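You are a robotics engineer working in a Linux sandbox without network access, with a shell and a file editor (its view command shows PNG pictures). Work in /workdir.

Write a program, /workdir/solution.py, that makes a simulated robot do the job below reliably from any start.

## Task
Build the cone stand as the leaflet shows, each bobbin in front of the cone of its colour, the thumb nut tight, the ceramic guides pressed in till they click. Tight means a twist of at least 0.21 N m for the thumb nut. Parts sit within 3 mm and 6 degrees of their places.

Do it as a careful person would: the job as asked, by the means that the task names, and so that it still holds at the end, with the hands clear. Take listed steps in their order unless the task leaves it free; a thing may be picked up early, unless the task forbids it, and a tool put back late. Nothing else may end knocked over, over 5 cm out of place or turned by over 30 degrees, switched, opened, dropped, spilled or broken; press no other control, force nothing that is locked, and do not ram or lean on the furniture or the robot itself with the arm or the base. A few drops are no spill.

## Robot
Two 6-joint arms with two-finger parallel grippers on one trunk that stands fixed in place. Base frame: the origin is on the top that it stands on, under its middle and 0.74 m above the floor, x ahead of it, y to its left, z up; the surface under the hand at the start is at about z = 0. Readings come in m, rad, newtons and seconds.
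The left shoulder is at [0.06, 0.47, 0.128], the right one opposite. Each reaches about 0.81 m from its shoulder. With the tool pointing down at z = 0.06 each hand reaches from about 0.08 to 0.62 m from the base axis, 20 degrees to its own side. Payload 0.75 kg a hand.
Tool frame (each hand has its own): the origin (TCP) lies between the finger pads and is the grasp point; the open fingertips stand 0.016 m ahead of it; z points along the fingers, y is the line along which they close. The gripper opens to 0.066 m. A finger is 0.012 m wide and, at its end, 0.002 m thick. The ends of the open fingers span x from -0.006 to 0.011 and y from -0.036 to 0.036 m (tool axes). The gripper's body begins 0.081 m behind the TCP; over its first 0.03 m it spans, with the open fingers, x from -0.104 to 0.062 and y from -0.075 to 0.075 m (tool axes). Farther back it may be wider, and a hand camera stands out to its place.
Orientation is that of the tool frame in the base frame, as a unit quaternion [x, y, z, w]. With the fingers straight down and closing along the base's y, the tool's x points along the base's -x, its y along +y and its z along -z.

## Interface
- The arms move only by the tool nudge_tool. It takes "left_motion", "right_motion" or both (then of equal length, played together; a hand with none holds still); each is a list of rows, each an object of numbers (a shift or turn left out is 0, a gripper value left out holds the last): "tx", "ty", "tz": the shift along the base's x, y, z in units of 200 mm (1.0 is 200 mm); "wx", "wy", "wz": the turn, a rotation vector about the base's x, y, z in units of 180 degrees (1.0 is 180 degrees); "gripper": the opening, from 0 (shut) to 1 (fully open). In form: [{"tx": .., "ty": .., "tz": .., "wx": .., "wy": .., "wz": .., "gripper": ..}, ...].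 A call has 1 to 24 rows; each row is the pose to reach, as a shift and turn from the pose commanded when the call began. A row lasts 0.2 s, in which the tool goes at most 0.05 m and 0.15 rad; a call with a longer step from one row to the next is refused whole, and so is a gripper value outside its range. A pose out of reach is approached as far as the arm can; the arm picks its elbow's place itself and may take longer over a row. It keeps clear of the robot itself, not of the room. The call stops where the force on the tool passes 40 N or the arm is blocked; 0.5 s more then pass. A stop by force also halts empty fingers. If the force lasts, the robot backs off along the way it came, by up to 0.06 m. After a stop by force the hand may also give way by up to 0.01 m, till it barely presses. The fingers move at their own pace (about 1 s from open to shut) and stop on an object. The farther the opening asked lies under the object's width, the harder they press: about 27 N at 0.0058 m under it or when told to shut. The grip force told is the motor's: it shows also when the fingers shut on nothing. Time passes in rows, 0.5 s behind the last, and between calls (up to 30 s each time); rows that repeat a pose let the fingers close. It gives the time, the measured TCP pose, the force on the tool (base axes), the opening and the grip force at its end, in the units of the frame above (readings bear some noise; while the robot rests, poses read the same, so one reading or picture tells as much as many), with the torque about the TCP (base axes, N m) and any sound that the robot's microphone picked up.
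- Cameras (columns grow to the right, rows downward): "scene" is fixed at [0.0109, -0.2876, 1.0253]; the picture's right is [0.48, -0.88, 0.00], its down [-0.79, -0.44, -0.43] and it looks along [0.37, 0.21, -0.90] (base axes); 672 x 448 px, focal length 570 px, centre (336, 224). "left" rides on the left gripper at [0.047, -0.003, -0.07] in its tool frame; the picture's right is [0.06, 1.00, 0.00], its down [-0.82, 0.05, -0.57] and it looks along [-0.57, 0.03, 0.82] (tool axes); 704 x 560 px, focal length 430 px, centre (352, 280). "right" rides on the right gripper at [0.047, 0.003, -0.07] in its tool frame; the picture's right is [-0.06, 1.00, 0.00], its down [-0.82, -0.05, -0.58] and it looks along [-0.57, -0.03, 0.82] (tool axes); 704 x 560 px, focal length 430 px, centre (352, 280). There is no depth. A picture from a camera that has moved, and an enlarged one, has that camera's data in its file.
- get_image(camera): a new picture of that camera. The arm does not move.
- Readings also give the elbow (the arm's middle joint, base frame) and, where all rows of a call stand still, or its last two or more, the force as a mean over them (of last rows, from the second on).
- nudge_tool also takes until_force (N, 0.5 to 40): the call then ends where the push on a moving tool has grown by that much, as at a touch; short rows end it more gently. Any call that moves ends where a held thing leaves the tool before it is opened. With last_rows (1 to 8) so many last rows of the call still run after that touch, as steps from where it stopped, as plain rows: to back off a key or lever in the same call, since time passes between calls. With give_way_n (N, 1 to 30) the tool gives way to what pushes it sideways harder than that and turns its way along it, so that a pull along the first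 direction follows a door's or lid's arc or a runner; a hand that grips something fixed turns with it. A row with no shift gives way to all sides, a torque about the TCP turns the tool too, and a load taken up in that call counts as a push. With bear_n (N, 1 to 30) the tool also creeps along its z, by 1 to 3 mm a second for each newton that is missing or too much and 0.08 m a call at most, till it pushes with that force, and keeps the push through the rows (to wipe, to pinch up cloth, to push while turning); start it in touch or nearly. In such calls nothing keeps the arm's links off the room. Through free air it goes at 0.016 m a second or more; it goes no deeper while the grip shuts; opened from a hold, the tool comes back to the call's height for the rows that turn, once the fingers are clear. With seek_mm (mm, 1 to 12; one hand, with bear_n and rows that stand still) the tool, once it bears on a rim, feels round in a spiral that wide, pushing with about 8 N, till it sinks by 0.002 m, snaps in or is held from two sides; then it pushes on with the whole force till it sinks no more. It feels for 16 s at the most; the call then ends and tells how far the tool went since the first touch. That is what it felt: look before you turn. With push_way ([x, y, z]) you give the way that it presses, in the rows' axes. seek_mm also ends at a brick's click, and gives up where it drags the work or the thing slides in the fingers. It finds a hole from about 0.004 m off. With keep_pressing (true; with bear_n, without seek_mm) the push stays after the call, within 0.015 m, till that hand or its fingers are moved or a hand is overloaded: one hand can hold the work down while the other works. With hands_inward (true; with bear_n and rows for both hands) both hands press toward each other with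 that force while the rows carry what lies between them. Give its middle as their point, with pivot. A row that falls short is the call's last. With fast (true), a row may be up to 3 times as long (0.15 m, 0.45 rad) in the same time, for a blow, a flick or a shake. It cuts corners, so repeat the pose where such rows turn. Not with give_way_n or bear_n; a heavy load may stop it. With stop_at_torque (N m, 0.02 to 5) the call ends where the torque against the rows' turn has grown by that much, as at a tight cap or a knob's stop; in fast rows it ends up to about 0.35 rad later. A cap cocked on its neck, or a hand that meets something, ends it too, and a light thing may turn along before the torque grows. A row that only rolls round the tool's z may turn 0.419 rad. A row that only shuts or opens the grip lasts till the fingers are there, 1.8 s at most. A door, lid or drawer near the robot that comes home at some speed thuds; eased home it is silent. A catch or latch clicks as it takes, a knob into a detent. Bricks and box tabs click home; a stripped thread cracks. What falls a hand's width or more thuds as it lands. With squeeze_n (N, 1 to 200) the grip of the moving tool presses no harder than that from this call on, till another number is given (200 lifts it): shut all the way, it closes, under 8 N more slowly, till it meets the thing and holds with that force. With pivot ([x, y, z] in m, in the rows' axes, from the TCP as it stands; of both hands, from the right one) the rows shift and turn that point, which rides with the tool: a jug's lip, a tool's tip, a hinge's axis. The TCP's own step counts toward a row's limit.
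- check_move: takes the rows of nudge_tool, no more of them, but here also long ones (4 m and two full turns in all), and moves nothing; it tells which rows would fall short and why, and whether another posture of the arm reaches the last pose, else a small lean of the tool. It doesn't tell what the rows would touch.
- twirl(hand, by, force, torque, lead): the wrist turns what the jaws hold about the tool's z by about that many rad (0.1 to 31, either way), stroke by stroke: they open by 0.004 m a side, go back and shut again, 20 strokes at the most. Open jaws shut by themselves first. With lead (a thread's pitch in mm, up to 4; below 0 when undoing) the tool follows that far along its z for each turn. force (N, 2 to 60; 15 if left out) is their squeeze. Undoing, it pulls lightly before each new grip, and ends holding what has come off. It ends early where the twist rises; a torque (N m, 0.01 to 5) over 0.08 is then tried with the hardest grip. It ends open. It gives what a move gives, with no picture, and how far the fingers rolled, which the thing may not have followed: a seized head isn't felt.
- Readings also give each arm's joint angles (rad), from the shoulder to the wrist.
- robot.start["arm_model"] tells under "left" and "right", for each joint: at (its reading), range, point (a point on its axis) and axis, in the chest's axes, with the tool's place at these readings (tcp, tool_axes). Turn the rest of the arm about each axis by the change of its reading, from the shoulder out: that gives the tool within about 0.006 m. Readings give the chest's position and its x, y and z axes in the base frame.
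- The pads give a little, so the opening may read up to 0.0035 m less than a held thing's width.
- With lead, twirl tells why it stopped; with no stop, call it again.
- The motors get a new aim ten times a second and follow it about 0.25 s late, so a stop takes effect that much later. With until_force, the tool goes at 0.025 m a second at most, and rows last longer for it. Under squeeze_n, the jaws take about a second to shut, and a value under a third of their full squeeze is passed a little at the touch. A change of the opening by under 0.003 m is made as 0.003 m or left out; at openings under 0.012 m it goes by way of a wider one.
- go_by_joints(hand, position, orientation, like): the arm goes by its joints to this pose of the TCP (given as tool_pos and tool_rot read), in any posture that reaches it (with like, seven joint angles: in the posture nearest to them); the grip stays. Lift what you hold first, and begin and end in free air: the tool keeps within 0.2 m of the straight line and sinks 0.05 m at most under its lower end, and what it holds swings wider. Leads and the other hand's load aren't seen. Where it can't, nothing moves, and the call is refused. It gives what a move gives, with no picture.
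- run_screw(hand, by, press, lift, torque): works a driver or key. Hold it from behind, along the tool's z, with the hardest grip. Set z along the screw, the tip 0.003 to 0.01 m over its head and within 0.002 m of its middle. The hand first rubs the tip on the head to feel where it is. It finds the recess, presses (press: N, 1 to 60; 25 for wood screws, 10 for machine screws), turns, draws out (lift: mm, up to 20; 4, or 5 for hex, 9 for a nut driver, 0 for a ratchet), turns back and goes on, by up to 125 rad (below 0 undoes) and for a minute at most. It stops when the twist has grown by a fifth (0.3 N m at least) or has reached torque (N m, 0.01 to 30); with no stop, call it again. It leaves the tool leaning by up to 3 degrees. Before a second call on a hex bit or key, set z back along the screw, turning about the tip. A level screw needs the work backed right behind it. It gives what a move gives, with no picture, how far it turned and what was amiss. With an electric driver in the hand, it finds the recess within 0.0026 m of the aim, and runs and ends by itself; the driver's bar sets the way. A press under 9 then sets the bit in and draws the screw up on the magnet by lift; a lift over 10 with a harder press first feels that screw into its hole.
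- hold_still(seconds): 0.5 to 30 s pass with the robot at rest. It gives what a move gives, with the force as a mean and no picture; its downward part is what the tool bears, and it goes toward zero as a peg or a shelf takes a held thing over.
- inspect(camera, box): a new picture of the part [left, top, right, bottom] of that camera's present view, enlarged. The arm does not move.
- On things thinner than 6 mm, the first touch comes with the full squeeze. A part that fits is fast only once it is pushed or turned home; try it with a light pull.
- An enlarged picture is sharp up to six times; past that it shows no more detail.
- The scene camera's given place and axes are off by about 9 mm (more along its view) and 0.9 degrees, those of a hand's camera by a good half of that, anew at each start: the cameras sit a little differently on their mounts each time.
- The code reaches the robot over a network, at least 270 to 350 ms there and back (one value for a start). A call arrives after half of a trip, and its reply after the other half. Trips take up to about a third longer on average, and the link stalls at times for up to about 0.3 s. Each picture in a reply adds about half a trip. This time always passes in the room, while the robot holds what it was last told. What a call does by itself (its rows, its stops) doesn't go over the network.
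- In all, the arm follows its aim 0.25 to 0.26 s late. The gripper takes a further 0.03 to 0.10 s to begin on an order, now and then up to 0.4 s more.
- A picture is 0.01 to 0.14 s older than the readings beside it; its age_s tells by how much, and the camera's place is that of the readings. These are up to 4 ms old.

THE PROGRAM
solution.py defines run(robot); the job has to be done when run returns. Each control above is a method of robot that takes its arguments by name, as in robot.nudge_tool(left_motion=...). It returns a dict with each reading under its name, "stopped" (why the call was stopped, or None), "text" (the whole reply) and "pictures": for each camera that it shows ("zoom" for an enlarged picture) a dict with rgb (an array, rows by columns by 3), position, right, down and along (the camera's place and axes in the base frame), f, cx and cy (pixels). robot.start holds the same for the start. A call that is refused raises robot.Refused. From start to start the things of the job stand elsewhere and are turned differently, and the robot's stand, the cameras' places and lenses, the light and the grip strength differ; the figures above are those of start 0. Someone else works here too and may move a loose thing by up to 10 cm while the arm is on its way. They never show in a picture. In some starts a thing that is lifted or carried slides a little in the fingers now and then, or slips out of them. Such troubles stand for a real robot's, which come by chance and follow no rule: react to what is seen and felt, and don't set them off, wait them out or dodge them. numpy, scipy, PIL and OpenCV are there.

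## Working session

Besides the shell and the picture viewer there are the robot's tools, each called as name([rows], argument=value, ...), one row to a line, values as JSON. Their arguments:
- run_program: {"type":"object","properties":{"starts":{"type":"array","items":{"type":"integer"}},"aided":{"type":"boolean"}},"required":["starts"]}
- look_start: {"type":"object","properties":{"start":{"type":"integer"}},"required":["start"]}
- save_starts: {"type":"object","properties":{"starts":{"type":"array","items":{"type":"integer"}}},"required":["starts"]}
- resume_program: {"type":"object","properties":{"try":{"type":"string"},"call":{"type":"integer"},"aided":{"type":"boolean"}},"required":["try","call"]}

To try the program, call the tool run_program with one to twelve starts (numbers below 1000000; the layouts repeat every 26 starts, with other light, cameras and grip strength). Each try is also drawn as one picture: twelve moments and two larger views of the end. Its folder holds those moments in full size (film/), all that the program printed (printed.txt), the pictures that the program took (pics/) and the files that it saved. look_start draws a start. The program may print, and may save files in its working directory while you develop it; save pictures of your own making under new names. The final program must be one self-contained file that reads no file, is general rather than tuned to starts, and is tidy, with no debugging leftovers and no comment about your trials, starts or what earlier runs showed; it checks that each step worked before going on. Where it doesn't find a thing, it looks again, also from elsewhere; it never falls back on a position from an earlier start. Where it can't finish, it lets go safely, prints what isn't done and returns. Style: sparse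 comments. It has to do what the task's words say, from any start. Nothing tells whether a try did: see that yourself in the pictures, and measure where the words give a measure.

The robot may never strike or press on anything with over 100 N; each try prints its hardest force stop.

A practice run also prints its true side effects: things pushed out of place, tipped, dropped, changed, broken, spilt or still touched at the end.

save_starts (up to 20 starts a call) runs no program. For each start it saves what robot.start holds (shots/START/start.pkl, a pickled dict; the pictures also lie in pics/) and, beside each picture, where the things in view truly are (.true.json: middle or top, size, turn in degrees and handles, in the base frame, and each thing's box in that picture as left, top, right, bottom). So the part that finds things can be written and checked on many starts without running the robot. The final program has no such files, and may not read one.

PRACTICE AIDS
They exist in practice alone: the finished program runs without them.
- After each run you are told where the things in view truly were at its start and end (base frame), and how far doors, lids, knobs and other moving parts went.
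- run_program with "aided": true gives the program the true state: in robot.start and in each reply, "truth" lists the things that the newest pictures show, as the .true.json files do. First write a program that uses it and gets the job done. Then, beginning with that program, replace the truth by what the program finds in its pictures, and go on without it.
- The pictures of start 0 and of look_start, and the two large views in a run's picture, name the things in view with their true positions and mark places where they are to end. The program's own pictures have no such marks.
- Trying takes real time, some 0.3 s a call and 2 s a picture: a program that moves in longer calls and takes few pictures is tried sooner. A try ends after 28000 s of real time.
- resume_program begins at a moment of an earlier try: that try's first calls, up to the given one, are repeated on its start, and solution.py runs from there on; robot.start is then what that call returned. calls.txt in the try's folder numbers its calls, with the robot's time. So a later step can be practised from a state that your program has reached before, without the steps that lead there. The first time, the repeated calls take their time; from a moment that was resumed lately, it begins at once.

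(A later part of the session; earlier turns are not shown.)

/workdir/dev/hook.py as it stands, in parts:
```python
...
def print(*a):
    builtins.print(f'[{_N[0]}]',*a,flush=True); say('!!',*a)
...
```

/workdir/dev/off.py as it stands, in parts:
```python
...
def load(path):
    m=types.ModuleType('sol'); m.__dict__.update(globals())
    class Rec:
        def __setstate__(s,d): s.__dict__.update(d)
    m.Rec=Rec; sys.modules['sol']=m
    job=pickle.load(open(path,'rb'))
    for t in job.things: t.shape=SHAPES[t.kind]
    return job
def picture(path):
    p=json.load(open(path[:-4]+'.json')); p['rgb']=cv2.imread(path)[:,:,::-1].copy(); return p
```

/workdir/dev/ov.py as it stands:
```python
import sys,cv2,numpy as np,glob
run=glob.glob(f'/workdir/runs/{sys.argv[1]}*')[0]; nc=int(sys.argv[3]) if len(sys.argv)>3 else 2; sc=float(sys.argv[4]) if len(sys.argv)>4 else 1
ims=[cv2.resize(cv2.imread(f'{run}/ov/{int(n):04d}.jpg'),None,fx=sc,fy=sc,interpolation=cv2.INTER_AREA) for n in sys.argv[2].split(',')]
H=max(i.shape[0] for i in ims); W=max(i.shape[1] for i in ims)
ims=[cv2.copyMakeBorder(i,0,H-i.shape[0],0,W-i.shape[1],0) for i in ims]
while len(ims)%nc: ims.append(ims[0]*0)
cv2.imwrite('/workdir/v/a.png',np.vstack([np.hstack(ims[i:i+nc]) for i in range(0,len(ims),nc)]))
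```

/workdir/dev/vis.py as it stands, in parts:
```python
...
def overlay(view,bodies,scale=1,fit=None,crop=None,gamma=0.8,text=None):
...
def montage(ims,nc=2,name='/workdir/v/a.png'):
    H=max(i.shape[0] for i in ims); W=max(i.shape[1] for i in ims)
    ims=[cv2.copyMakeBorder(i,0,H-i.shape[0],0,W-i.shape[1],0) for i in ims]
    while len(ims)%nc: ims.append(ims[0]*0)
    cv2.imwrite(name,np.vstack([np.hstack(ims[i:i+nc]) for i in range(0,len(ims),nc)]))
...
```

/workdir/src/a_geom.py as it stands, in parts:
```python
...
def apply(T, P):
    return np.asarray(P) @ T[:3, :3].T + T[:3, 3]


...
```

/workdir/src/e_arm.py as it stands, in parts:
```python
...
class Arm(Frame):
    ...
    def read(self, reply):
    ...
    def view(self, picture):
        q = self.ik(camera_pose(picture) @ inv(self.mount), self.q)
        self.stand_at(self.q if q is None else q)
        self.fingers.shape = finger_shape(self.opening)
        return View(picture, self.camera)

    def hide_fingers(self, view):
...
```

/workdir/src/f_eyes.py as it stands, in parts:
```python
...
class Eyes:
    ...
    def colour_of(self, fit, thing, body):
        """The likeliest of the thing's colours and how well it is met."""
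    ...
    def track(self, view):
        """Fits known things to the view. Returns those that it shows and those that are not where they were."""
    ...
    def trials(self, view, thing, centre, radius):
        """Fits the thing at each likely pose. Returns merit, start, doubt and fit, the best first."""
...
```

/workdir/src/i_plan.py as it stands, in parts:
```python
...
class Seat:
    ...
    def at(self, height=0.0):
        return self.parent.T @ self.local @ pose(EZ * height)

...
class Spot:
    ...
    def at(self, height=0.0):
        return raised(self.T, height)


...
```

```bash
cd /workdir && cat src/k_job.py; cat dev/hook.py
```

```text
# ---------------------------------------------------------------- the job

# Per kind, in the leaflet's order: parent, places on it, height of the foot, entry and drop.
SEATS = {
    'bobbin': ('base', PINS, PLATE_TOP, 15.9, 0), 'spindle': ('base', BOSSES, PLATE_TOP, 17.9, 0),
    'dish': ('spindle', [(0, 0)] * 2, 17.9, 87.1, 0), 'felt': ('spindle', [(0, 0)] * 2, 21.9, 83.1, 11),
    'holder': ('spindle', [(0, 0)] * 2, 27.9, 77.1, 0), 'cone': ('spindle', [(0, 0)] * 2, 27.9, 77.1, 2),
    'mast': ('base', [SOCKET], PLATE_TOP, 27.9, 0), 'guide arm': ('mast', [(0, 0)], 200, 24.2, 0),
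    'washer': ('mast', [(0, 0)], 209, 15.2, 0.5), 'nut': ('mast', [(0, 0)], 213, 12, 8),
    'guide': ('guide arm', ((-68, 0), (68, 0)), 2, 7, 0.5),
}
SIDES = ('brown', 'blue')


class Job(Handler):
    WOUND, UNWOUND = -2.7, 2.4

    def __init__(self, robot):
        super().__init__(robot)
        self.todo = [(kind, side) for kind, seat in SEATS.items() for side in range(len(seat[1]))]
        self.placed = {('base', 0): self.base}
        self.faults = []

    # -- the base

    def base_cost(self, T):
        """How hard it is for the left hand to reach both spindles and for the right to work on top, beside the camera's pole."""
        bosses, socket = apply(T, np.c_[BOSSES, (0, 0)] * MM), apply(T, np.r_[SOCKET, 0] * MM)
        left = np.linalg.norm((bosses - self.left.shoulder)[:, :2], axis=1).max()
        return left + 4 * max(norm((socket - self.right.shoulder)[:2]) - 0.435, 0) + max(0.2 - socket[0], 2 * (0.152 - bosses[:, 0].min()), 0)

    def slide_route(self):
        """Poses along which the base can slide to its handiest free place. It follows a turn only while it slides."""
        start, cell = self.base.T, 0.006
        rim = Box((-120, -65, 0), (120, 65, 0)).skin(0.015)
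        rim = rim[(np.abs(rim[:, :2]) > (0.119, 0.064)).any(1)]
        grid = np.mgrid[0:0.58:cell, -0.42:0.2:cell]
        P = np.c_[grid.reshape(2, -1).T, np.full(grid[0].size, 0.007)]
        free = [self.fixed_room(P)] + [t.shape.distance(apply(inv(t.T), P)) for t in self.known() if t is not self.base]
        free = np.min(free, 0).reshape(grid[0].shape)

        def room(T):
            return map_coordinates(free, (apply(T, rim)[:, :2] + (0, 0.42)).T / cell, order=1).min()

        least = min(0.012, room(start) - MM)
        ends = [flat_pose(x, y, start[2, 3], yaw_of(start) + turn * DEG) for x in spaced(0.16, 0.3, 0.01)
                for y in spaced(-0.17, 0.0, 0.01) for turn in range(-50, 51, 10)]
        vias = [np.array([x, start[1, 3] + y]) for x in np.r_[start[0, 3], 0.17:0.39:0.03] for y in (0, -0.02, 0.02)]
        for end in sorted(ends, key=lambda T: self.base_cost(T) + 0.025 * norm(gap(T, start)[3:])):
            if room(end) < 0.015:
                continue
            turn, (a, b) = gap(end, start)[5], (start[:2, 3], end[:2, 3])
            for via in sorted(vias, key=lambda p: norm(p - a) + norm(b - p)):
                marks = np.cumsum([0, norm(via - a) + 1e-6, norm(b - via) + 1e-6])
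                if marks[2] > 0.3 * abs(turn):
                    way = [flat_pose(*[np.interp(s, marks, c) for c in zip(a, via, b)], start[2, 3], yaw_of(start) + turn * s / marks[2])
                           for s in spaced(0, marks[2], 0.008)[1:]]
                    if all(room(T) > least for T in way):
                        return way
        return [start]

    def slide_base(self, way):
        """The base is too heavy to lift, so it is slid by its socket."""
        arm, base = self.right, self.base
        holds = [pose(np.r_[SOCKET, 24] * MM - R @ TIP, R) for tilt in (0, 10, 20, 30) for heading in (0, 90, 180, 270)
                 for R in [hand_axes(heading * DEG, tilt * DEG)]]
        costs = [self.cheapest(arm, None, base.T, [h], 0.05, 0.044)[0]
                 + max(self.cheapest(arm, base, T, [h], 0.05, 0.044)[0] for T in way[::-4]) for h in holds]
        if np.isinf(min(costs)):
            raise NoWay('the hand cannot get at the base')
        hold = holds[np.argmin(costs)]
        self.use(arm)
        self.travel(arm, raised(base.T @ hold, 0.04), 0.044)
        self.glance(arm, base)
        arm.go(base.T @ hold, 0.012)
        arm.settle(base.T @ hold)
        arm.grip(0, squeeze_n=200)
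        if abs(arm.opening - 0.028) > 4 * MM:
            raise Trouble('the fingers missed the socket')
        hold, lead = inv(base.T) @ arm.tool, np.zeros(6)
        try:
            for T in way[3::4] + way[-1:]:
                goal = shifted(raised(T @ hold, 0.007), lead)
                if arm.go(goal, 0.008, learn=False) or not 0.024 < arm.opening < 0.032:
                    break
                lead = np.clip(gap(goal, arm.tool), -0.014, 0.014) * (1, 1, 0, 0, 0, 1)
        finally:
            arm.follow([arm.q], learn=False)
            T = arm.tool @ inv(hold)
            base.put(flat_pose(T[0, 3], T[1, 3], base.T[2, 3], yaw_of(T)), doubt((4, 4, 0.5), (0.1, 0.1, 4)))
        self.open_and_rise(arm, 0.046)

    def open_and_rise(self, arm, opening):
        arm.grip(opening)
        self.lift(arm, 0.06)

    def place_base(self):
        self.locate(self.base)
        for _ in range(4):
            way = self.slide_route()
            if self.base_cost(self.base.T) < self.base_cost(way[-1]) + 0.025:
                return
            try:
                self.slide_base(way)
            except Trouble as trouble:
                print(f'{trouble}; trying again')
                self.open_and_rise(self.right, 0.05)
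            self.locate(self.base)

    # -- the thumb nut

    def turn_nut(self, arm, angle, **options):
        stud, start = pose(arm.load.T[:3, 3], self.placed['mast', 0].T[:3, :3]), arm.tool
        path = [arm.q]
        for a in spaced(0, angle, 0.14)[1:]:
            q = arm.joints_for(stud @ flat_pose(0, 0, -a * PITCH / (2 * np.pi), -a) @ inv(stud) @ start, path[-1])
            if q is None:
                break
            path.append(q)
        return arm.follow(path[1:] or path, learn=False, **options)

    def leave_nut(self, arm, nut, seat):
        height, arm.load = seat.offset(nut)[2], None
        arm.grip(0.043)
        nut.put(seat.at(height), doubt((0.3, 0.3, 1.5), 1), seat.parent)
        self.jostle(seat.parent)

    def start_nut(self, arm, nut, seat):
        """Catches the thread before the nut is let go."""
        try:
            self.turn_nut(arm, min(self.UNWOUND - arm.q[5], np.pi), stop_at_torque=0.15)
        except Trouble as trouble:
            print(trouble)
        self.leave_nut(arm, nut, seat)

    def regrip_nut(self, arm, nut, seat):
        arm.follow([np.r_[arm.q[:5], a] for a in spaced(arm.q[5], self.WOUND, 0.14)])
        self.glance(arm, nut, doubt((2, 2, 3), 2))
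        axes = turn_onto(arm.tool[:3, 2], -seat.parent.axis) @ arm.tool[:3, :3]
        arm.settle(pose(nut.at(z=HOLDS['nut'][0]) - axes[:, 2] * TIP[2], axes), 0.7 * MM)
        self.take_up(arm, nut)

    def tighten(self, arm):
        """Turns on in small steps till the twist is ample or the fingers slip. Returns the twist read."""
        twists = [0.0, 0.0]
        for _ in range(12):
            self.turn_nut(arm, 0.045)
            twists.append(-arm.twist)
            if min(twists[-2:]) > 0.38:
                break
        return float(np.mean(sorted(twists)[-2:]))

    def screw_down(self, nut, seat):
        """Returns the twist that the seated nut was given, less the wrist's own friction."""
        arm, drags, twists, mishaps = self.right, [0.05], [], 0
        for _ in range(24):
            try:
                self.regrip_nut(arm, nut, seat)
                if not self.turn_nut(arm, self.UNWOUND - arm.q[5], stop_at_torque=0.13):
                    drags.append(-arm.twist)
                elif seat.offset(nut)[2] < 2.5 * MM:
                    twists.append(self.tighten(arm) - np.median(drags))
                self.leave_nut(arm, nut, seat)
                if max(twists, default=0) > 0.26 or sum(t > 0.15 for t in twists) == 3:
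                    break
            except Trouble as trouble:
                print(f'{trouble}; trying again')
                if arm.load:
                    self.leave_nut(arm, nut, seat)
                self.open_and_rise(arm, 0.05)
                mishaps += 1
                if mishaps == 3:
                    raise
        self.open_and_rise(arm, 0.043)
        return max(twists, default=0)

    def fit_nut(self, nut, seat):
        for _ in range(3):
            if nut.parent is not seat.parent or not nut.known:
                self.fit_part(nut, seat, self.start_nut)
            try:
                twist = self.screw_down(nut, seat)
                self.check_seated(self.right, nut, seat)
                if twist < 0.21:
                    self.faults.append(f'the thumb nut is not tight ({twist:.2f} N m)')
                return
            except Trouble as trouble:
                print(f'{trouble}; trying again')
                nut.fitted = False
                self.locate(nut)
        raise Lost('the thumb nut could not be screwed down')

    # -- the guides

    def press(self, arm, guide, seat):
        """Presses on the guide with shut fingertips till it clicks. The mast leans that way under the push."""
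        outwards = unit(seat.at()[:3, 3] - seat.parent.at(z=2))
        crown, nail = seat.at(guide.shape.high[2]), np.array([4, 0, 16.7]) * MM
        for step in (180, 15):
            holds = [pose(-R @ nail, R) for tilt in (0, 8, 15) for heading in range(0, 360, step)
                     for R in [hand_axes(heading * DEG, tilt * DEG)]]
            hold = self.cheapest(arm, guide, crown, holds, 0.025, 0.02)[1]
            if hold is not None:
                break
        else:
            raise NoWay('the fingers cannot get at the guide')

        def tool(height):
            return seat.at(guide.shape.high[2] + height) @ hold

        self.travel(arm, tool(0.018), 0.025)
        self.glance(arm, guide, doubt((1, 1, 3), 2))
        arm.grip(0, squeeze_n=200)
        arm.settle(tool(0.005))
        snaps, rest = arm.snaps, arm.force[2]
        for depth in spaced(0.004, 0.032, 0.004):
            stopped = arm.go(pose(outwards * min(0.3 * depth, 0.005)) @ tool(-depth), 0.003, learn=False)
            if stopped or arm.snaps > snaps or arm.force[2] - rest > 30:
                break
        arm.go(tool(0.015), 0.008, learn=False)
        self.jostle(seat.parent)
        self.lift(arm, 0.01, 0.025)

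    def fit_guide(self, guide, seat):
        def snaps():
            return self.left.snaps + self.right.snaps

        before = snaps()
        for _ in range(4):
            if guide.parent is not seat.parent or not guide.known:
                self.fit_part(guide, seat, self.release)
            try:
                if snaps() == before:
                    self.press(self.worker, guide, seat)
                    self.check_seated(self.worker, guide, seat)
                if snaps() > before:
                    return
            except Trouble as trouble:
                print(f'{trouble}; trying again')
                self.lift(self.worker, 0.04)
                guide.fitted = False
                self.locate(guide)
                guide.fitted = guide.parent is seat.parent
        self.faults.append('a ceramic guide has not clicked home')

    # -- step by step

    def part_for(self, kind, side):
        loose = [t for t in self.things if t.kind == kind and not t.fitted]
        if len(COLOURS[kind]) == 1:
            return loose[0]
        for _ in range(3):
            match = [t for t in loose if t.colour == SIDES[side]]
            if len(match) == 1:
                return match[0]
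            for thing in loose:
                thing.colour = None
                self.locate(thing)
        raise Lost(f'no {SIDES[side]} {kind} can be told')

    def step(self, kind, side):
        parent, places, z, entry, drop = SEATS[kind]
        seat = Seat(self.placed[parent, side if parent == 'spindle' else 0], *places[side], z, entry, drop)
        part = self.part_for(kind, side)
        if kind == 'nut':
            self.fit_nut(part, seat)
        elif kind == 'guide':
            self.fit_guide(part, seat)
        else:
            self.fit_part(part, seat, self.release)
        self.placed[kind, side] = part

    def build(self):
        while self.todo:
            self.step(*self.todo[0])
            self.todo.pop(0)

    def withdraw(self):
        """Lays down what is still held and takes both hands clear."""
        for arm in sorted(self.arms, key=lambda arm: arm.parked):
            for action in (self.put_aside, self.park) if arm.load else (self.park,):
                try:
                    action(arm)
                except Trouble as trouble:
                    print(trouble)


def run(robot):
    job = Job(robot)
    try:
        job.survey()
        job.place_base()
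        job.build()
    except (Trouble, Lost) as trouble:
        print(f'Stopped: {trouble}')
    job.withdraw()
    undone = job.faults + [f'{kind} {side + 1} is not fitted' for kind, side in job.todo]
    print('Not done: ' + '; '.join(undone) if undone else 'The cone stand is built.')
"""development only: logging, overlays and checkpoints"""
import os,pickle,time,sys,builtins,traceback
_LOG=open('log.txt','w')
def say(*a):
    builtins.print(*[np.round(x,2) if isinstance(x,(np.ndarray,float)) else x for x in a],file=_LOG,flush=True)
_N=[0]
def print(*a):
    builtins.print(f'[{_N[0]}]',*a,flush=True); say('!!',*a)
class Rec:
    def __init__(s,robot): s.r=robot; s.start=robot.start; s.Refused=robot.Refused; s.n=0
    def __getattr__(s,name):
        f=getattr(s.r,name)
        def call(**k):
            r=f(**k); s.n+=1; _N[0]=s.n
            if r.get('truth'): s.truth=r['truth']
            if r['stopped'] or r.get('heard'):
                msg=f">> {name} {str(r['stopped'])[:75]} {r.get('heard')}"
                if 'torque grew' in msg or r.get('heard')=='snap': say(s.n,msg)
                else: print(msg)
            return r
        return call
    def __getstate__(s): return {'n':s.n}
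    def __setstate__(s,d): s.__dict__.update(d)
def _overlay(view,fit,text):
    im=(255*(view.rgb[:,:,::-1]/255.)**.8).astype(np.uint8)
    if fit is not None and hasattr(fit,'uv'):
        for p,mm in zip(fit.uv,fit.match): cv2.circle(im,(int(p[0]*16),int(p[1]*16)),14,(0,255,0) if mm>.5 else (255,0,255),-1,cv2.LINE_AA,4)
    im=np.ascontiguousarray(im[::-1,::-1]); cv2.putText(im,text,(4,18),0,.55,(0,255,255),1,cv2.LINE_AA); return im
np.set_printoptions(linewidth=200,suppress=True)
os.makedirs('ov',exist_ok=True); os.makedirs('ck',exist_ok=True)
def wrap_method(cls,name):
    def deco(f):
        old=getattr(cls,name); setattr(cls,name,lambda self,*a,**k:f(old,self,*a,**k))
    return deco
@wrap_method(Eyes,'__init__')
def _(old,self,robot): old(self,Rec(robot)); self.last_fit=(0,0)
@wrap_method(Eyes,'picture')
def _(old,self,arm,box=None):
    p=old(self,arm,box); self.pic=self.robot.n
    cv2.imwrite(f'ov/{self.pic:04d}.jpg',np.ascontiguousarray(p['rgb'][::-1,::-1,::-1]))
    return p
@wrap_method(Eyes,'accept')
def _(old,self,fit):
    old(self,fit); cv2.imwrite(f'ov/{self.pic:04d}.jpg',_overlay(fit.view,fit,f'{self.pic} {fit.score:.2f} z{norm(fit.z):.1f}'))
    self.last_fit=(fit.score,norm(fit.z))
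@wrap_method(Eyes,'track')
def _(old,self,view,*a,**k):
    t=time.process_time(); shown,missing=old(self,view,*a,**k)
    say(f'  [{self.pic}] track %.2f z%.1f {time.process_time()-t:.1f}s'%self.last_fit,' '.join(f'{x.kind[:4]}{x.support*100:.0f}' for x in shown),*[f'MISS {x.kind} {x.support:.2f}' for x in missing])
    return shown,missing
@wrap_method(Eyes,'doubt_all')
def _(old,self,view,anchors):
    say(f'  [{self.pic}] wide try',[(a.kind,round(a.support,2)) for a in anchors]); old(self,view,anchors)
@wrap_method(Eyes,'recheck')
def _(old,self,view,thing,slack):
    T=thing.local.copy(); old(self,view,thing,slack); d=gap(thing.local,T)
    if norm(d)>1e-9: say(f'  [{self.pic}] recheck moved',thing.kind,d[:3]*1e3,d[3:]/DEG,'score %.2f'%self.last_fit[0])
@wrap_method(Eyes,'trials')
def _(old,self,view,thing,centre,radius):
    t=time.process_time(); r=old(self,view,thing,centre,radius)
    say(f'   [{self.pic}] trials {thing.kind} r{radius} {time.process_time()-t:.1f}s',[(round(x[0],2),round(angle_between(x[3].bodies[0].T[:3,2],EZ)/DEG)) for x in r[:4]]); return r
@wrap_method(Eyes,'hunt')
def _(old,self,view,thing,centre,radius,*a,**k):
    ok=old(self,view,thing,centre,radius,*a,**k)
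    if ok: say(f'  [{self.pic}] FOUND {thing.kind}',np.round(thing.middle*1e3),'tilt',round(angle_between(thing.axis,EZ)/DEG),thing.colour)
    return ok
def _register():
    import types
    m=types.ModuleType('sol'); m.__dict__.update(globals()); sys.modules['sol']=m
    for v in list(globals().values()):
        if isinstance(v,type) and v.__module__==_register.__module__: v.__module__='sol'
    return m
def checkpoint(job,name):
    _register()
    pickle.dump(job,open(f'ck/{job.robot.n:04d}_{name}.pkl','wb')); say(f'== checkpoint {name} call {job.robot.n} cpu {time.process_time():.0f} {time.strftime("%H:%M:%S")}')
def restore(robot,path):
    _register(); job=pickle.load(open(path,'rb')); n=job.robot.n
    job.robot=Rec(robot); job.robot.n=_N[0]=n
    for a in job.arms: a.robot=job.robot
    for t in job.things: t.shape=SHAPES[t.kind]
    return job
@wrap_method(Planner,'choose')
def _(old,self,part,seat,f):
    t=time.process_time(); r=old(self,part,seat,f); h=r[1][0]
    say(f'plan {part.kind} {r[0].name} {type(r[2]).__name__} tilt {np.arctan2(-h[2,0],-h[2,2])/DEG:.0f} take {heading_of(part.T@h)/DEG:.0f} at',np.round(part.middle*1e3),f'{time.process_time()-t:.1f}s')
    return r
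@wrap_method(Arm,'go')
def _(old,self,goal,*a,**k):
    s=old(self,goal,*a,**k); d=gap(self.tool,goal)
    say(f'      {self.robot.n} go miss {np.round(d[:3]*1e3,1)} {np.round(d[3:]/DEG,1)} F {np.round(self.force)} {np.round(self.opening*1e3,1)}'); return s
@wrap_method(Arm,'grip')
def _(old,self,*a,**k):
    old(self,*a,**k); say(f'  {self.robot.n} grip {self.opening*1e3:.1f}')
@wrap_method(Seat,'offset')
def _(old,self,part):
    o=old(self,part); say(f'    off {np.round(o*1e3,1)} tilt {angle_between(part.axis,self.at()[:3,2])/DEG:.1f}'); return o
@wrap_method(Job,'turn_nut')
def _(old,self,arm,*a,**k):
    s=old(self,arm,*a,**k); say(f'    turn q5 {arm.q[5]:.2f} twist {arm.twist:.2f}'); return s
@wrap_method(Job,'screw_down')
def _(old,self,*a,**k):
    s=old(self,*a,**k); print(f'twist {s:.2f}'); return s
@wrap_method(Job,'step')
def _(old,self,kind,side):
    checkpoint(self,f'{kind}{side}'.replace(' ','')); old(self,kind,side)
@wrap_method(Job,'place_base')
def _(old,self):
    checkpoint(self,'base'); old(self); say('base',self.base.T[:3,3]*1e3,yaw_of(self.base.T)/DEG,self.base_cost(self.base.T))
def resume(robot,path):
    job=restore(robot,path)
    try:
        if path.endswith('base.pkl'): job.place_base()
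        job.build()
    except (Trouble,Lost) as trouble: print(f'Stopped: {trouble}')
    job.withdraw(); print('undone',job.faults,job.todo)
```

```bash
cd /workdir && cat runs/025_start111/printed.txt | head -40; grep -n "checkpoint" runs/025_start111/log.txt; awk '/checkpoint nut/{f=1} f' runs/025_start111/log.txt | head -70
```

```text
[441] >> nudge_tool None thud
[444] the nut does not show where it should be; trying again
[448] the nut does not show where it should be; trying again
[456] the fingers closed to 0 mm on the nut; trying again
[458] the fingers closed to 0 mm on the nut; trying again
[526] the nut does not show where it should be; trying again
[549] the nut does not show where it should be; trying again
[570] the nut does not show where it should be; trying again
[738] Stopped: the nut is nowhere to be seen
[739] Not done: nut 1 is not fitted; guide 1 is not fitted; guide 2 is not fitted
27:== checkpoint base call 26 cpu 32 18:07:06
45:== checkpoint bobbin0 call 48 cpu 38 18:08:06
72:== checkpoint bobbin1 call 70 cpu 46 18:09:10
103:== checkpoint spindle0 call 94 cpu 67 18:11:06
135:== checkpoint spindle1 call 120 cpu 72 18:11:56
162:== checkpoint dish0 call 142 cpu 77 18:12:42
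190:== checkpoint dish1 call 166 cpu 86 18:13:45
218:== checkpoint felt0 call 189 cpu 96 18:14:53
244:== checkpoint felt1 call 211 cpu 104 18:16:01
280:== checkpoint holder0 call 240 cpu 111 18:16:56
306:== checkpoint holder1 call 261 cpu 123 18:18:10
343:== checkpoint cone0 call 290 cpu 133 18:19:34
375:== checkpoint cone1 call 314 cpu 138 18:20:24
405:== checkpoint mast0 call 338 cpu 147 18:21:27
446:== checkpoint guidearm0 call 371 cpu 153 18:22:47
480:== checkpoint washer0 call 396 cpu 172 18:24:12
509:== checkpoint nut0 call 420 cpu 178 18:25:14
== checkpoint nut0 call 420 cpu 178 18:25:14
  [422] track 0.83 z0.8 0.3s righ88 nut76 guid72
    off [-372.3 -110.6 -218.5] tilt 0.3
plan nut right Seat tilt -0 take 57 at [ 435. -356.   18.] 0.1s
  [424] track 0.79 z1.0 0.2s righ88 nut71 guid80
      425 go miss [ 0.8  0.4 -1. ] [ 0.  -0.1  0.1] F [ 2. -1.  1.] 46.1
  [426] track 0.78 z0.6 0.2s righ86 nut69 guid83
      427 go miss [-1.  -0.1 -0. ] [0.  0.1 0.1] F [-6. -3. -0.] 46.1
      428 go miss [ 1.5  0.4 -0.7] [-0.  -0.1  0.1] F [-3. -1. -0.] 46.1
      429 go miss [0.7 0.1 0.6] [-0.   0.1  0.1] F [ 5.  1. -1.] 46.1
  430 grip 31.0
  [433] track 0.80 z2.7 0.4s base66 left86 guid75 wash73 nut76 dish81 dish79 felt65 cone77
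      434 go miss [-0.1  0.4 -2. ] [-0.1 -0.2  0.2] F [-0.  4.  0.] 31.0
  [435] track 0.79 z1.4 0.5s base64 left88 guid83 wash62 nut75 spin71 dish83 dish77 felt60 cone78
      436 go miss [-0.1  1.4 -3.1] [ 0.  0. -0.] F [ 3. 10.  4.] 31.0
    off [ 1.3 -0.5 14.9] tilt 0.0
      437 go miss [0.2 0.4 1. ] [ 0.3 -0.1 -0.1] F [ 0.  1. -2.] 31.0
    off [ 0.4 -0.4 17. ] tilt 0.3
      438 go miss [0.6 0.6 2.6] [ 0.5 -0.1 -0.1] F [2. 2. 0.] 31.0
    off [ 0.4 -0.9  8.6] tilt 0.5
  [439] track 0.78 z3.7 0.9s base67 left86 mast49 guid70 nut78 dish81 dish81 felt64 cone71 MISS washer 0.37
    off [ 0.9 -0.7  8.2] tilt 0.6
    off [ 0.9 -0.7  8.2] tilt 0.6
    turn q5 2.40 twist 0.01
    off [ 2.4 -0.9 10.3] tilt 0.4
!! >> nudge_tool None thud
  441 grip 42.9
  [444] track 0.84 z3.7 1.3s base81 bobb70 mast76 guid84 wash78 spin53 spin57 dish84 dish86 felt66 cone88 cone87 MISS nut 0.09
!! the nut does not show where it should be; trying again
  445 grip 49.9
  [448] track 0.83 z2.5 0.9s base72 righ82 bobb66 mast73 guid85 wash75 spin63 spin64 dish81 dish80 felt64 cone89 cone86 MISS nut 0.05
!! the nut does not show where it should be; trying again
  449 grip 49.9
  [452] recheck moved nut [ 1.13 -5.26 -1.27] [2.15 0.19 0.01] score 0.58
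  [452] track 0.76 z2.2 1.2s base88 righ85 guid91 wash72 nut44 guid42 guid52 MISS cone 0.39 MISS dish 0.38 MISS felt -0.03
      453 go miss [1.6 0.4 0.4] [-0.2  0.2  0.1] F [-1. -1.  1.] 49.9
      454 go miss [ 1.2  0.3 -1.8] [-0.3  0.1  0.1] F [3. 5. 2.] 49.9
      455 go miss [ 0.5 -0.1 -0. ] [-0.1  0.1 -0.3] F [ 0.  2. -2.] 49.9
  456 grip 0.0
!! the fingers closed to 0 mm on the nut; trying again
  457 grip 49.6
!! the fingers closed to 0 mm on the nut; trying again
  [461] track 0.84 z3.5 1.2s base75 left87 bobb40 bobb77 mast88 guid90 wash75 spin58 spin74 dish80 felt54 cone70 cone80 MISS nut -0.05
   [461] trials nut r0.04 3.0s [(np.float64(0.79), 90), (np.float64(0.69), 90), (np.float64(0.3), 91), (np.float64(0.29), 90)]
   [462] trials nut r0.012 3.1s [(np.float64(0.78), 90), (np.float64(0.7), 90), (np.float64(0.54), 90), (np.float64(0.17), 96)]
   [462] trials nut r0.13 11.6s [(np.float64(0.57), 90), (np.float64(0.46), 88), (np.float64(0.41), 90), (np.float64(0.33), 86)]
   [463] trials nut r0.012 3.5s [(np.float64(0.59), 90), (np.float64(0.47), 90), (np.float64(0.47), 90), (np.float64(0.35), 90)]
  [463] FOUND nut [217.  13.  30.] tilt 90 black
  [466] track 0.76 z1.7 0.9s base75 left85 bobb65 bobb75 mast73 dish68 dish61 cone74 cone76 MISS felt 0.36
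   [466] trials nut r0.12 8.7s [(np.float64(0.65), 85), (np.float64(0.64), 90), (np.float64(0.65), 90), (np.float64(0.62), 90)]
   [467] trials nut r0.012 2.5s [(np.float64(0.54), 90), (np.float64(0.52), 90), (np.float64(0.46), 90), (np.float64(0.4), 91)]
  [470] track 0.78 z3.5 0.7s base72 left81 bobb75 bobb70 mast81 guid69 spin59 dish82 dish84 felt51 felt73 cone83 cone70
   [470] trials nut r0.12 18.1s [(np.float64(0.7), 90), (np.float64(0.69), 90), (np.float64(0.65), 91), (np.float64(0.62), 92)]
   [471] trials nut r0.012 4.5s [(np.float64(0.84), 90), (np.float64(0.75), 90), (np.float64(0.56), 90), (np.float64(0.51), 90)]
   [472] trials nut r0.012 4.4s [(np.float64(0.83), 90), (np.float64(0.73), 90), (np.float64(0.72), 90), (np.float64(0.54), 90)]
   [473] trials nut r0.012 2.1s [(np.float64(0.47), 90), (np.float64(0.44), 90), (np.float64(0.37), 90), (np.float64(0.35), 90)]
  [476] track 0.86 z1.4 0.4s base69 left92 bobb83 dish67 cone76
   [476] trials nut r0.12 8.8s [(np.float64(0.56), 90), (np.float64(0.47), 88), (np.float64(0.48), 90), (np.float64(0.37), 89)]
   [477] trials nut r0.012 2.3s [(np.float64(0.48), 90), (np.float64(0.4), 90), (np.float64(0.43), 90), (np.float64(0.27), 90)]
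  [479] track 0.82 z1.2 0.6s base64 left92 bobb72 bobb81 spin47 dish84 cone81 MISS felt 0.36
   [479] trials nut r0.12 13.5s [(np.float64(0.44), 90), (np.float64(0.37), 90), (np.float64(0.36), 90), (np.float64(0.33), 89)]
   [480] trials nut r0.012 1.8s [(np.float64(0.47), 90), (np.float64(0.39), 90)]
   [481] trials nut r0.012 2.7s [(np.float64(0.39), 91), (np.float64(0.28), 90), (np.float64(0.23), 90), (np.float64(0.19), 89)]
   [482] trials nut r0.012 3.1s [(np.float64(0.3), 89), (np.float64(0.35), 91), (np.float64(0.29), 90), (np.float64(0.34), 91)]
  [485] track 0.83 z1.5 0.7s base75 left86 bobb62 MISS bobbin 0.24
   [485] trials nut r0.12 11.5s [(np.float64(0.18), 82), (np.float64(0.15), 90), (np.float64(0.16), 90), (np.float64(0.02), 90)]
  [487] track 0.82 z1.3 0.3s left82
   [487] trials nut r0.12 16.5s [(np.float64(0.34), 90), (np.float64(0.25), 90), (np.float64(0.25), 99), (np.float64(0.2), 98)]
   [488] trials nut r0.012 2.1s [(np.float64(0.21), 99), (np.float64(0.17), 99), (np.float64(0.11), 90), (np.float64(0.02), 90)]
  [491] track 0.92 z1.5 0.2s left92
```

```bash
cd /workdir && python3 dev/ov.py 025_start111 435,439,444,461,462,463 3 0.8; cat runs/025_start111/calls.txt | sed -n 436,444p | cut -c1-400
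```

```text
436 845.8 s nudge_tool
437 847.2 s nudge_tool
438 849.0 s nudge_tool
439 849.3 s get_image
440 855.6 s nudge_tool
441 857.0 s nudge_tool
442 862.1 s nudge_tool
443 866.8 s nudge_tool
444 867.1 s get_image
```

View /workdir/v/a.png

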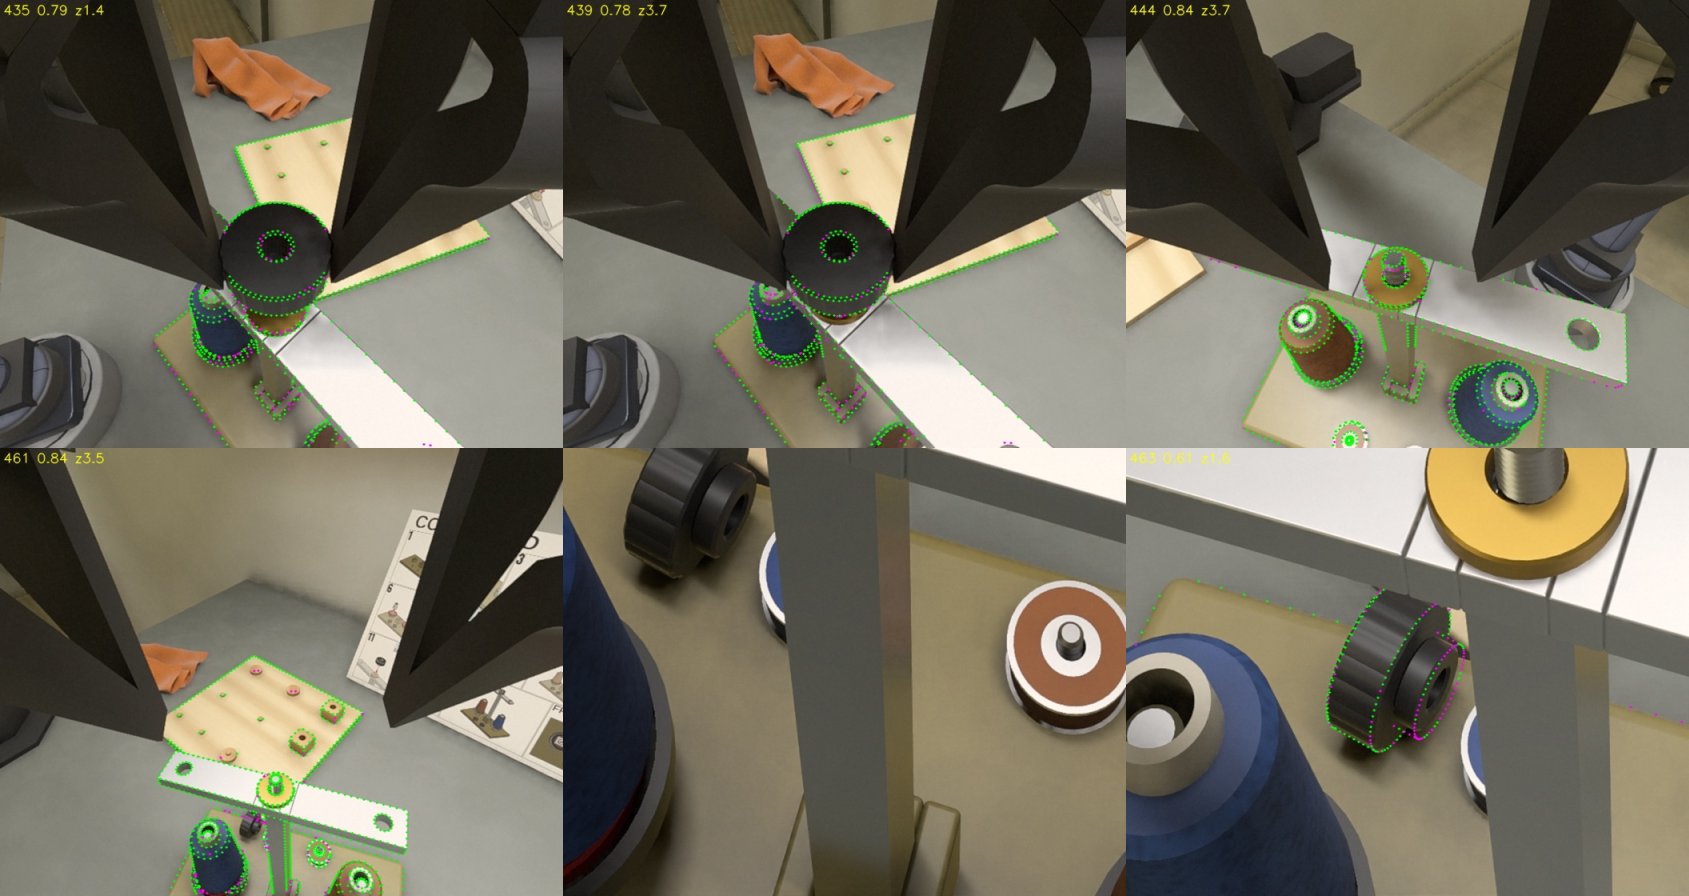

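```bash
cd /workdir && for d in runs/025_start*; do echo "== $d"; awk '/checkpoint nut/{f=1} f' $d/log.txt | grep -m1 -B3 -A7 "turn q5" | grep -v track | cut -c1-120; done
```

```text
== runs/025_start106
    off [-0.8  0.1  6.7] tilt 0.1
    off [-0.8  0.1  6.7] tilt 0.1
    turn q5 2.41 twist -0.05
    off [-0.6 -0.3  6.9] tilt 0.1
  485 grip 42.9
      489 go miss [-0.7 -0.6 -0.3] [-0.2  0.1 -0.1] F [-1. -5. -4.] 42.9
      490 go miss [0.  0.3 0.2] [ 0.  -0.1 -0. ] F [1. 2. 0.] 42.9
  491 grip 30.5
    turn q5 2.40 twist -0.05
== runs/025_start109
    off [ 0.4 -0.1  6.8] tilt 0.2
    off [ 0.4 -0.1  6.8] tilt 0.2
    turn q5 2.40 twist -0.05
    off [-0.4  0.7  6.5] tilt 0.1
  566 grip 43.2
      570 go miss [-0.7 -0.7  0.8] [ 0.3 -0.3 -0. ] F [3. 8. 4.] 43.2
      571 go miss [-0.1 -1.3  0.9] [ 0.2  0.1 -0.2] F [-3. -8. -6.] 43.2
      572 go miss [ 0.4 -0.2 -1.2] [-0.1 -0.   0.1] F [ 0.  0. -0.] 43.2
      573 go miss [0.3 0.3 2.3] [ 0.2 -0.1  0.1] F [1. 0. 0.] 43.2
== runs/025_start110
    off [-1.  -0.1  6.8] tilt 0.5
    off [-1.  -0.1  6.8] tilt 0.5
    turn q5 2.39 twist -0.06
    off [-1.   0.5  6.7] tilt 0.6
  449 grip 42.5
      453 go miss [ 0.2  0.4 -1. ] [-0.1  0.1 -0.1] F [-2. -3. -1.] 42.5
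  454 grip 29.9
    turn q5 2.40 twist -0.05
    off [-1.   0.1  5.9] tilt 0.5
== runs/025_start111
    off [ 0.9 -0.7  8.2] tilt 0.6
    off [ 0.9 -0.7  8.2] tilt 0.6
    turn q5 2.40 twist 0.01
    off [ 2.4 -0.9 10.3] tilt 0.4
!! >> nudge_tool None thud
  441 grip 42.9
!! the nut does not show where it should be; trying again
  445 grip 49.9
== runs/025_start112
    off [-0.3 -0.   6.7] tilt 0.1
    off [-0.3 -0.   6.7] tilt 0.1
    turn q5 2.40 twist -0.09
    off [-0.3  1.   5.6] tilt 0.2
  465 grip 43.0
      469 go miss [ 1.  -1.1 -1. ] [ 0.1 -0.2 -0.1] F [1. 5. 3.] 43.0
      470 go miss [-0.5 -0.5 -1. ] [-0.1  0.1 -0.1] F [-2. -6. -4.] 43.0
      471 go miss [-0.4 -0.2  0.5] [ 0.   0.1 -0.1] F [0. 1. 1.] 43.0
  472 grip 30.4
== runs/025_start114
    off [0.4 0.3 6.5] tilt 0.3
    off [0.4 0.3 6.5] tilt 0.3
    turn q5 2.39 twist -0.03
    off [ 0.1 -0.2  7.3] tilt 0.3
  478 grip 43.1
  [481] wide try [('base', 0.48)]
      482 go miss [0.4 1.1 0. ] [0.3 0.2 0.1] F [2. 6. 2.] 43.1
      483 go miss [0.1 0.  0.1] [-0.1 -0.   0.1] F [2. 6. 3.] 43.1
  484 grip 30.7
== runs/025_start116
    off [-0.1 -0.4  6.3] tilt 0.2
    off [-0.1 -0.4  6.3] tilt 0.2
    turn q5 2.40 twist -0.08
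    off [ 0.3 -0.4  6.7] tilt 0.4
  490 grip 42.9
      494 go miss [-0.4  0.6 -1.1] [ 0.1 -0.2  0. ] F [1. 4. 0.] 42.9
      495 go miss [ 0.2 -0.8 -0.1] [-0.1  0.  -0. ] F [-1. -3. -3.] 42.9
      496 go miss [0.4 0.2 1.5] [ 0.2 -0.1 -0. ] F [-2. -3. -3.] 42.9
      497 go miss [-0.1 -0.4  0.8] [0.  0.1 0. ] F [-2. -4. -2.] 42.9
== runs/025_start120
    off [-0.8 -0.4  6.5] tilt 0.2
    off [-0.8 -0.4  6.5] tilt 0.2
    turn q5 2.39 twist -0.02
    off [-3.1 -0.6  5.6] tilt 0.6
  752 grip 42.8
      756 go miss [-0.5 -0.2  0.8] [ 0.3 -0.2  0.1] F [2. 4. 1.] 42.8
  757 grip 31.0
    turn q5 2.39 twist -0.06
    off [0.5 1.4 3.9] tilt 0.5
== runs/025_start123
    off [ 0.2 -0.4  6.9] tilt 0.1
    off [ 0.2 -0.4  6.9] tilt 0.1
    turn q5 2.41 twist -0.03
    off [-0.9  0.   6.5] tilt 0.0
  470 grip 42.9
      474 go miss [-0.6 -0.1  2.1] [ 0.5 -0.2 -0.2] F [2. 5. 2.] 42.9
      475 go miss [-1.1 -0.1  0.7] [ 0.2  0.1 -0.1] F [-3. -8. -5.] 42.9
      476 go miss [0.2 0.2 1. ] [ 0.3 -0.  -0.2] F [-0. -2. -1.] 42.9
  477 grip 30.1
== runs/025_start125
    off [-0.2  0.1  7.5] tilt 0.2
    off [-0.2  0.1  7.5] tilt 0.2
    turn q5 2.18 twist -0.05
    off [-0.5  0.5  7.1] tilt 0.2
  625 grip 42.8
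      629 go miss [0.8 0.6 0.8] [ 0.1 -0.3  0.1] F [4. 9. 5.] 42.8
      630 go miss [0.9 0.7 0.2] [ 0.2 -0.2  0.1] F [ 4. 10.  4.] 42.8
      631 go miss [ 0.2 -0.8 -1.2] [-0.1 -0.2  0.1] F [1. 4. 0.] 42.8
      632 go miss [-0.6  0.   0.4] [0.1 0.2 0.1] F [-3. -6. -3.] 42.8
== runs/025_start126
== runs/025_start128
    off [ 0.1 -0.   6.9] tilt 0.3
    off [ 0.1 -0.   6.9] tilt 0.3
    turn q5 2.39 twist -0.06
    off [1.  0.3 7.3] tilt 0.3
  468 grip 43.0
      472 go miss [ 0.1 -0.4  0.8] [ 0.1 -0.   0.1] F [2. 6. 2.] 43.0
  473 grip 30.2
    turn q5 2.40 twist -0.04
    off [ 1.8 -0.4  6.5] tilt 0.3
```

```bash
cd /workdir && cat dev/off.py; cat dev/vis.py | head -40; ls runs/025_start111/pics | sed -n 1,6p; ls runs/025_start111/pics | wc -l
```

```text
exec(open('/workdir/dev/vis.py').read())
import types
def load(path):
    m=types.ModuleType('sol'); m.__dict__.update(globals())
    class Rec:
        def __setstate__(s,d): s.__dict__.update(d)
    m.Rec=Rec; sys.modules['sol']=m
    job=pickle.load(open(path,'rb'))
    for t in job.things: t.shape=SHAPES[t.kind]
    return job
def picture(path):
    p=json.load(open(path[:-4]+'.json')); p['rgb']=cv2.imread(path)[:,:,::-1].copy(); return p
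import sys,pickle,time,glob,json
for f in sorted(glob.glob('/workdir/src/*.py')): exec(compile(open(f).read(),f,'exec'))
np.set_printoptions(linewidth=200,suppress=True,precision=2)
def overlay(view,bodies,scale=1,fit=None,crop=None,gamma=0.8,text=None):
    im=(255*(view.rgb[:,:,::-1]/255.)**gamma).astype(np.uint8)
    im[view.blocked]=im[view.blocked]//2+np.array([30,0,0],np.uint8)
    if fit is not None and hasattr(fit,'uv'): uv,m=fit.uv,fit.match
    else:
        P,t,w,o=trace(view,bodies,4); uv=view.project(P); m=np.ones(len(uv))
    if crop is not None:
        x0,y0,x1,y1=[int(c) for c in crop]; x0=max(x0,0); y0=max(y0,0); im=im[y0:y1,x0:x1]; uv=uv-[x0,y0]
    im=cv2.resize(im,None,fx=scale,fy=scale,interpolation=cv2.INTER_CUBIC if scale>1 else cv2.INTER_AREA)
    for p,mm in zip(uv,m):
        q=(p+.5)*scale-.5
        cv2.circle(im,(int(q[0]*16),int(q[1]*16)),12,(0,255,0) if mm>.5 else (255,0,255),-1,cv2.LINE_AA,4)
    im=np.ascontiguousarray(im[::-1,::-1] if view.h!=448 else im)
    if text is not None: cv2.putText(im,str(text),(4,16),0,.5,(0,255,255),1)
    return im
def montage(ims,nc=2,name='/workdir/v/a.png'):
    H=max(i.shape[0] for i in ims); W=max(i.shape[1] for i in ims)
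    ims=[cv2.copyMakeBorder(i,0,H-i.shape[0],0,W-i.shape[1],0) for i in ims]
    while len(ims)%nc: ims.append(ims[0]*0)
    cv2.imwrite(name,np.vstack([np.hstack(ims[i:i+nc]) for i in range(0,len(ims),nc)]))
class Fake:
    def __init__(s,start): s.start=start
000_left.json
000_left.png
000_right.json
000_right.png
000_scene.json
000_scene.png
666
```

```bash
cd /workdir && export OMP_NUM_THREADS=1 && ls runs/025_start111/pics | grep -v json | awk -F_ '$1>=455 && $1<=475' | tr '\n' ' '; ls runs/025_start111/pics | grep -v json | sed -n '118,135p' | tr '\n' ' '; cat runs/025_start111/pics/$(ls runs/025_start111/pics | grep json | sed -n 130p)
```

```text
458_right.png 460_right.png 464_right.png 466_right.png 469_right.png 471_right.png 473_right.png 475_right.png 372_left.png 378_left.png 380_left.png 383_left.png 386_right.png 388_right.png 391_right.png 399_right.png 401_right.png 408_right.png 412_right.png 414_right.png 418_right.png 420_right.png 421_zoom.png 423_right.png 425_right.png 431_right.png {"position": [0.2015, -0.1106, 0.3453], "right": [-0.9245, -0.3811, 0.0089], "down": [-0.3101, 0.7652, 0.5642], "along": [-0.2218, 0.5188, -0.8257], "f": 430.0, "cx": 352.0, "cy": 280.0, "age_s": 0.03}
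```

```bash
cd /workdir && export OMP_NUM_THREADS=1 && cat >> dev/off.py <<'EOF'
def pic_of(run,call):
    calls=[int(l.split()[0]) for l in open(f'/workdir/runs/{run}/calls.txt') if 'get_image' in l or 'inspect' in l]
    pics=sorted(glob.glob(f'/workdir/runs/{run}/pics/*.png'),key=lambda p:int(p.split('/')[-1].split('_')[0]))[3:]
    return pics[calls.index(call)]
EOF
cat > /tmp/t1.py <<'EOF'
exec(open('/workdir/dev/off.py').read())
run='025_start111'
job=load(f'/workdir/runs/{run}/ck/0420_nut0.pkl')
for c in (461,462,463,470,471): print(c,pic_of(run,c))
arm=job.right
nut=[t for t in job.things if t.kind=='nut'][0]; nut.known=False
arm.opening=.066
v=arm.hide_fingers(arm.view(picture(pic_of(run,461))))
print(job.track(v)[1])
c=job.placed['mast',0].at(z=213)
ims=[]
for call,r in ((461,.04),(462,.012)):
    v=arm.hide_fingers(arm.view(picture(pic_of(run,call))))
    tr=job.trials(v,nut,c,r)
    for merit,T,prior,fit in tr[:2]:
        b=fit.bodies[0]; print(call,merit,apply(b.T,nut.shape.centre)*1e3,b.seen,b.support,job.colour_of(fit,nut,b))
    c=apply(tr[0][3].bodies[0].T,nut.shape.centre)
    ims.append(overlay(v,None,1,tr[0][3]))
montage(ims)
EOF
python3 /tmp/t1.py
```

```text
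461 /workdir/runs/025_start111/pics/512_right.png
462 /workdir/runs/025_start111/pics/513_zoom.png
463 /workdir/runs/025_start111/pics/514_zoom.png
470 /workdir/runs/025_start111/pics/522_right.png
471 /workdir/runs/025_start111/pics/523_zoom.png
[]
461 0.7976276375980852 [207.6  -32.97  29.74] 24.800000000000004 0.8557671724818061 ('black', None)
461 0.6014172357854456 [207.89 -33.05  29.73] 12.800000000000004 0.8101128879593585 ('black', None)
462 0.7708192239095834 [197.15 -45.32  29.75] 14.0 0.8708192239095833 ('black', None)
462 0.802003489854399 [198.95 -43.3   29.75] 18.300000000000004 0.8797236971082849 ('black', None)
```

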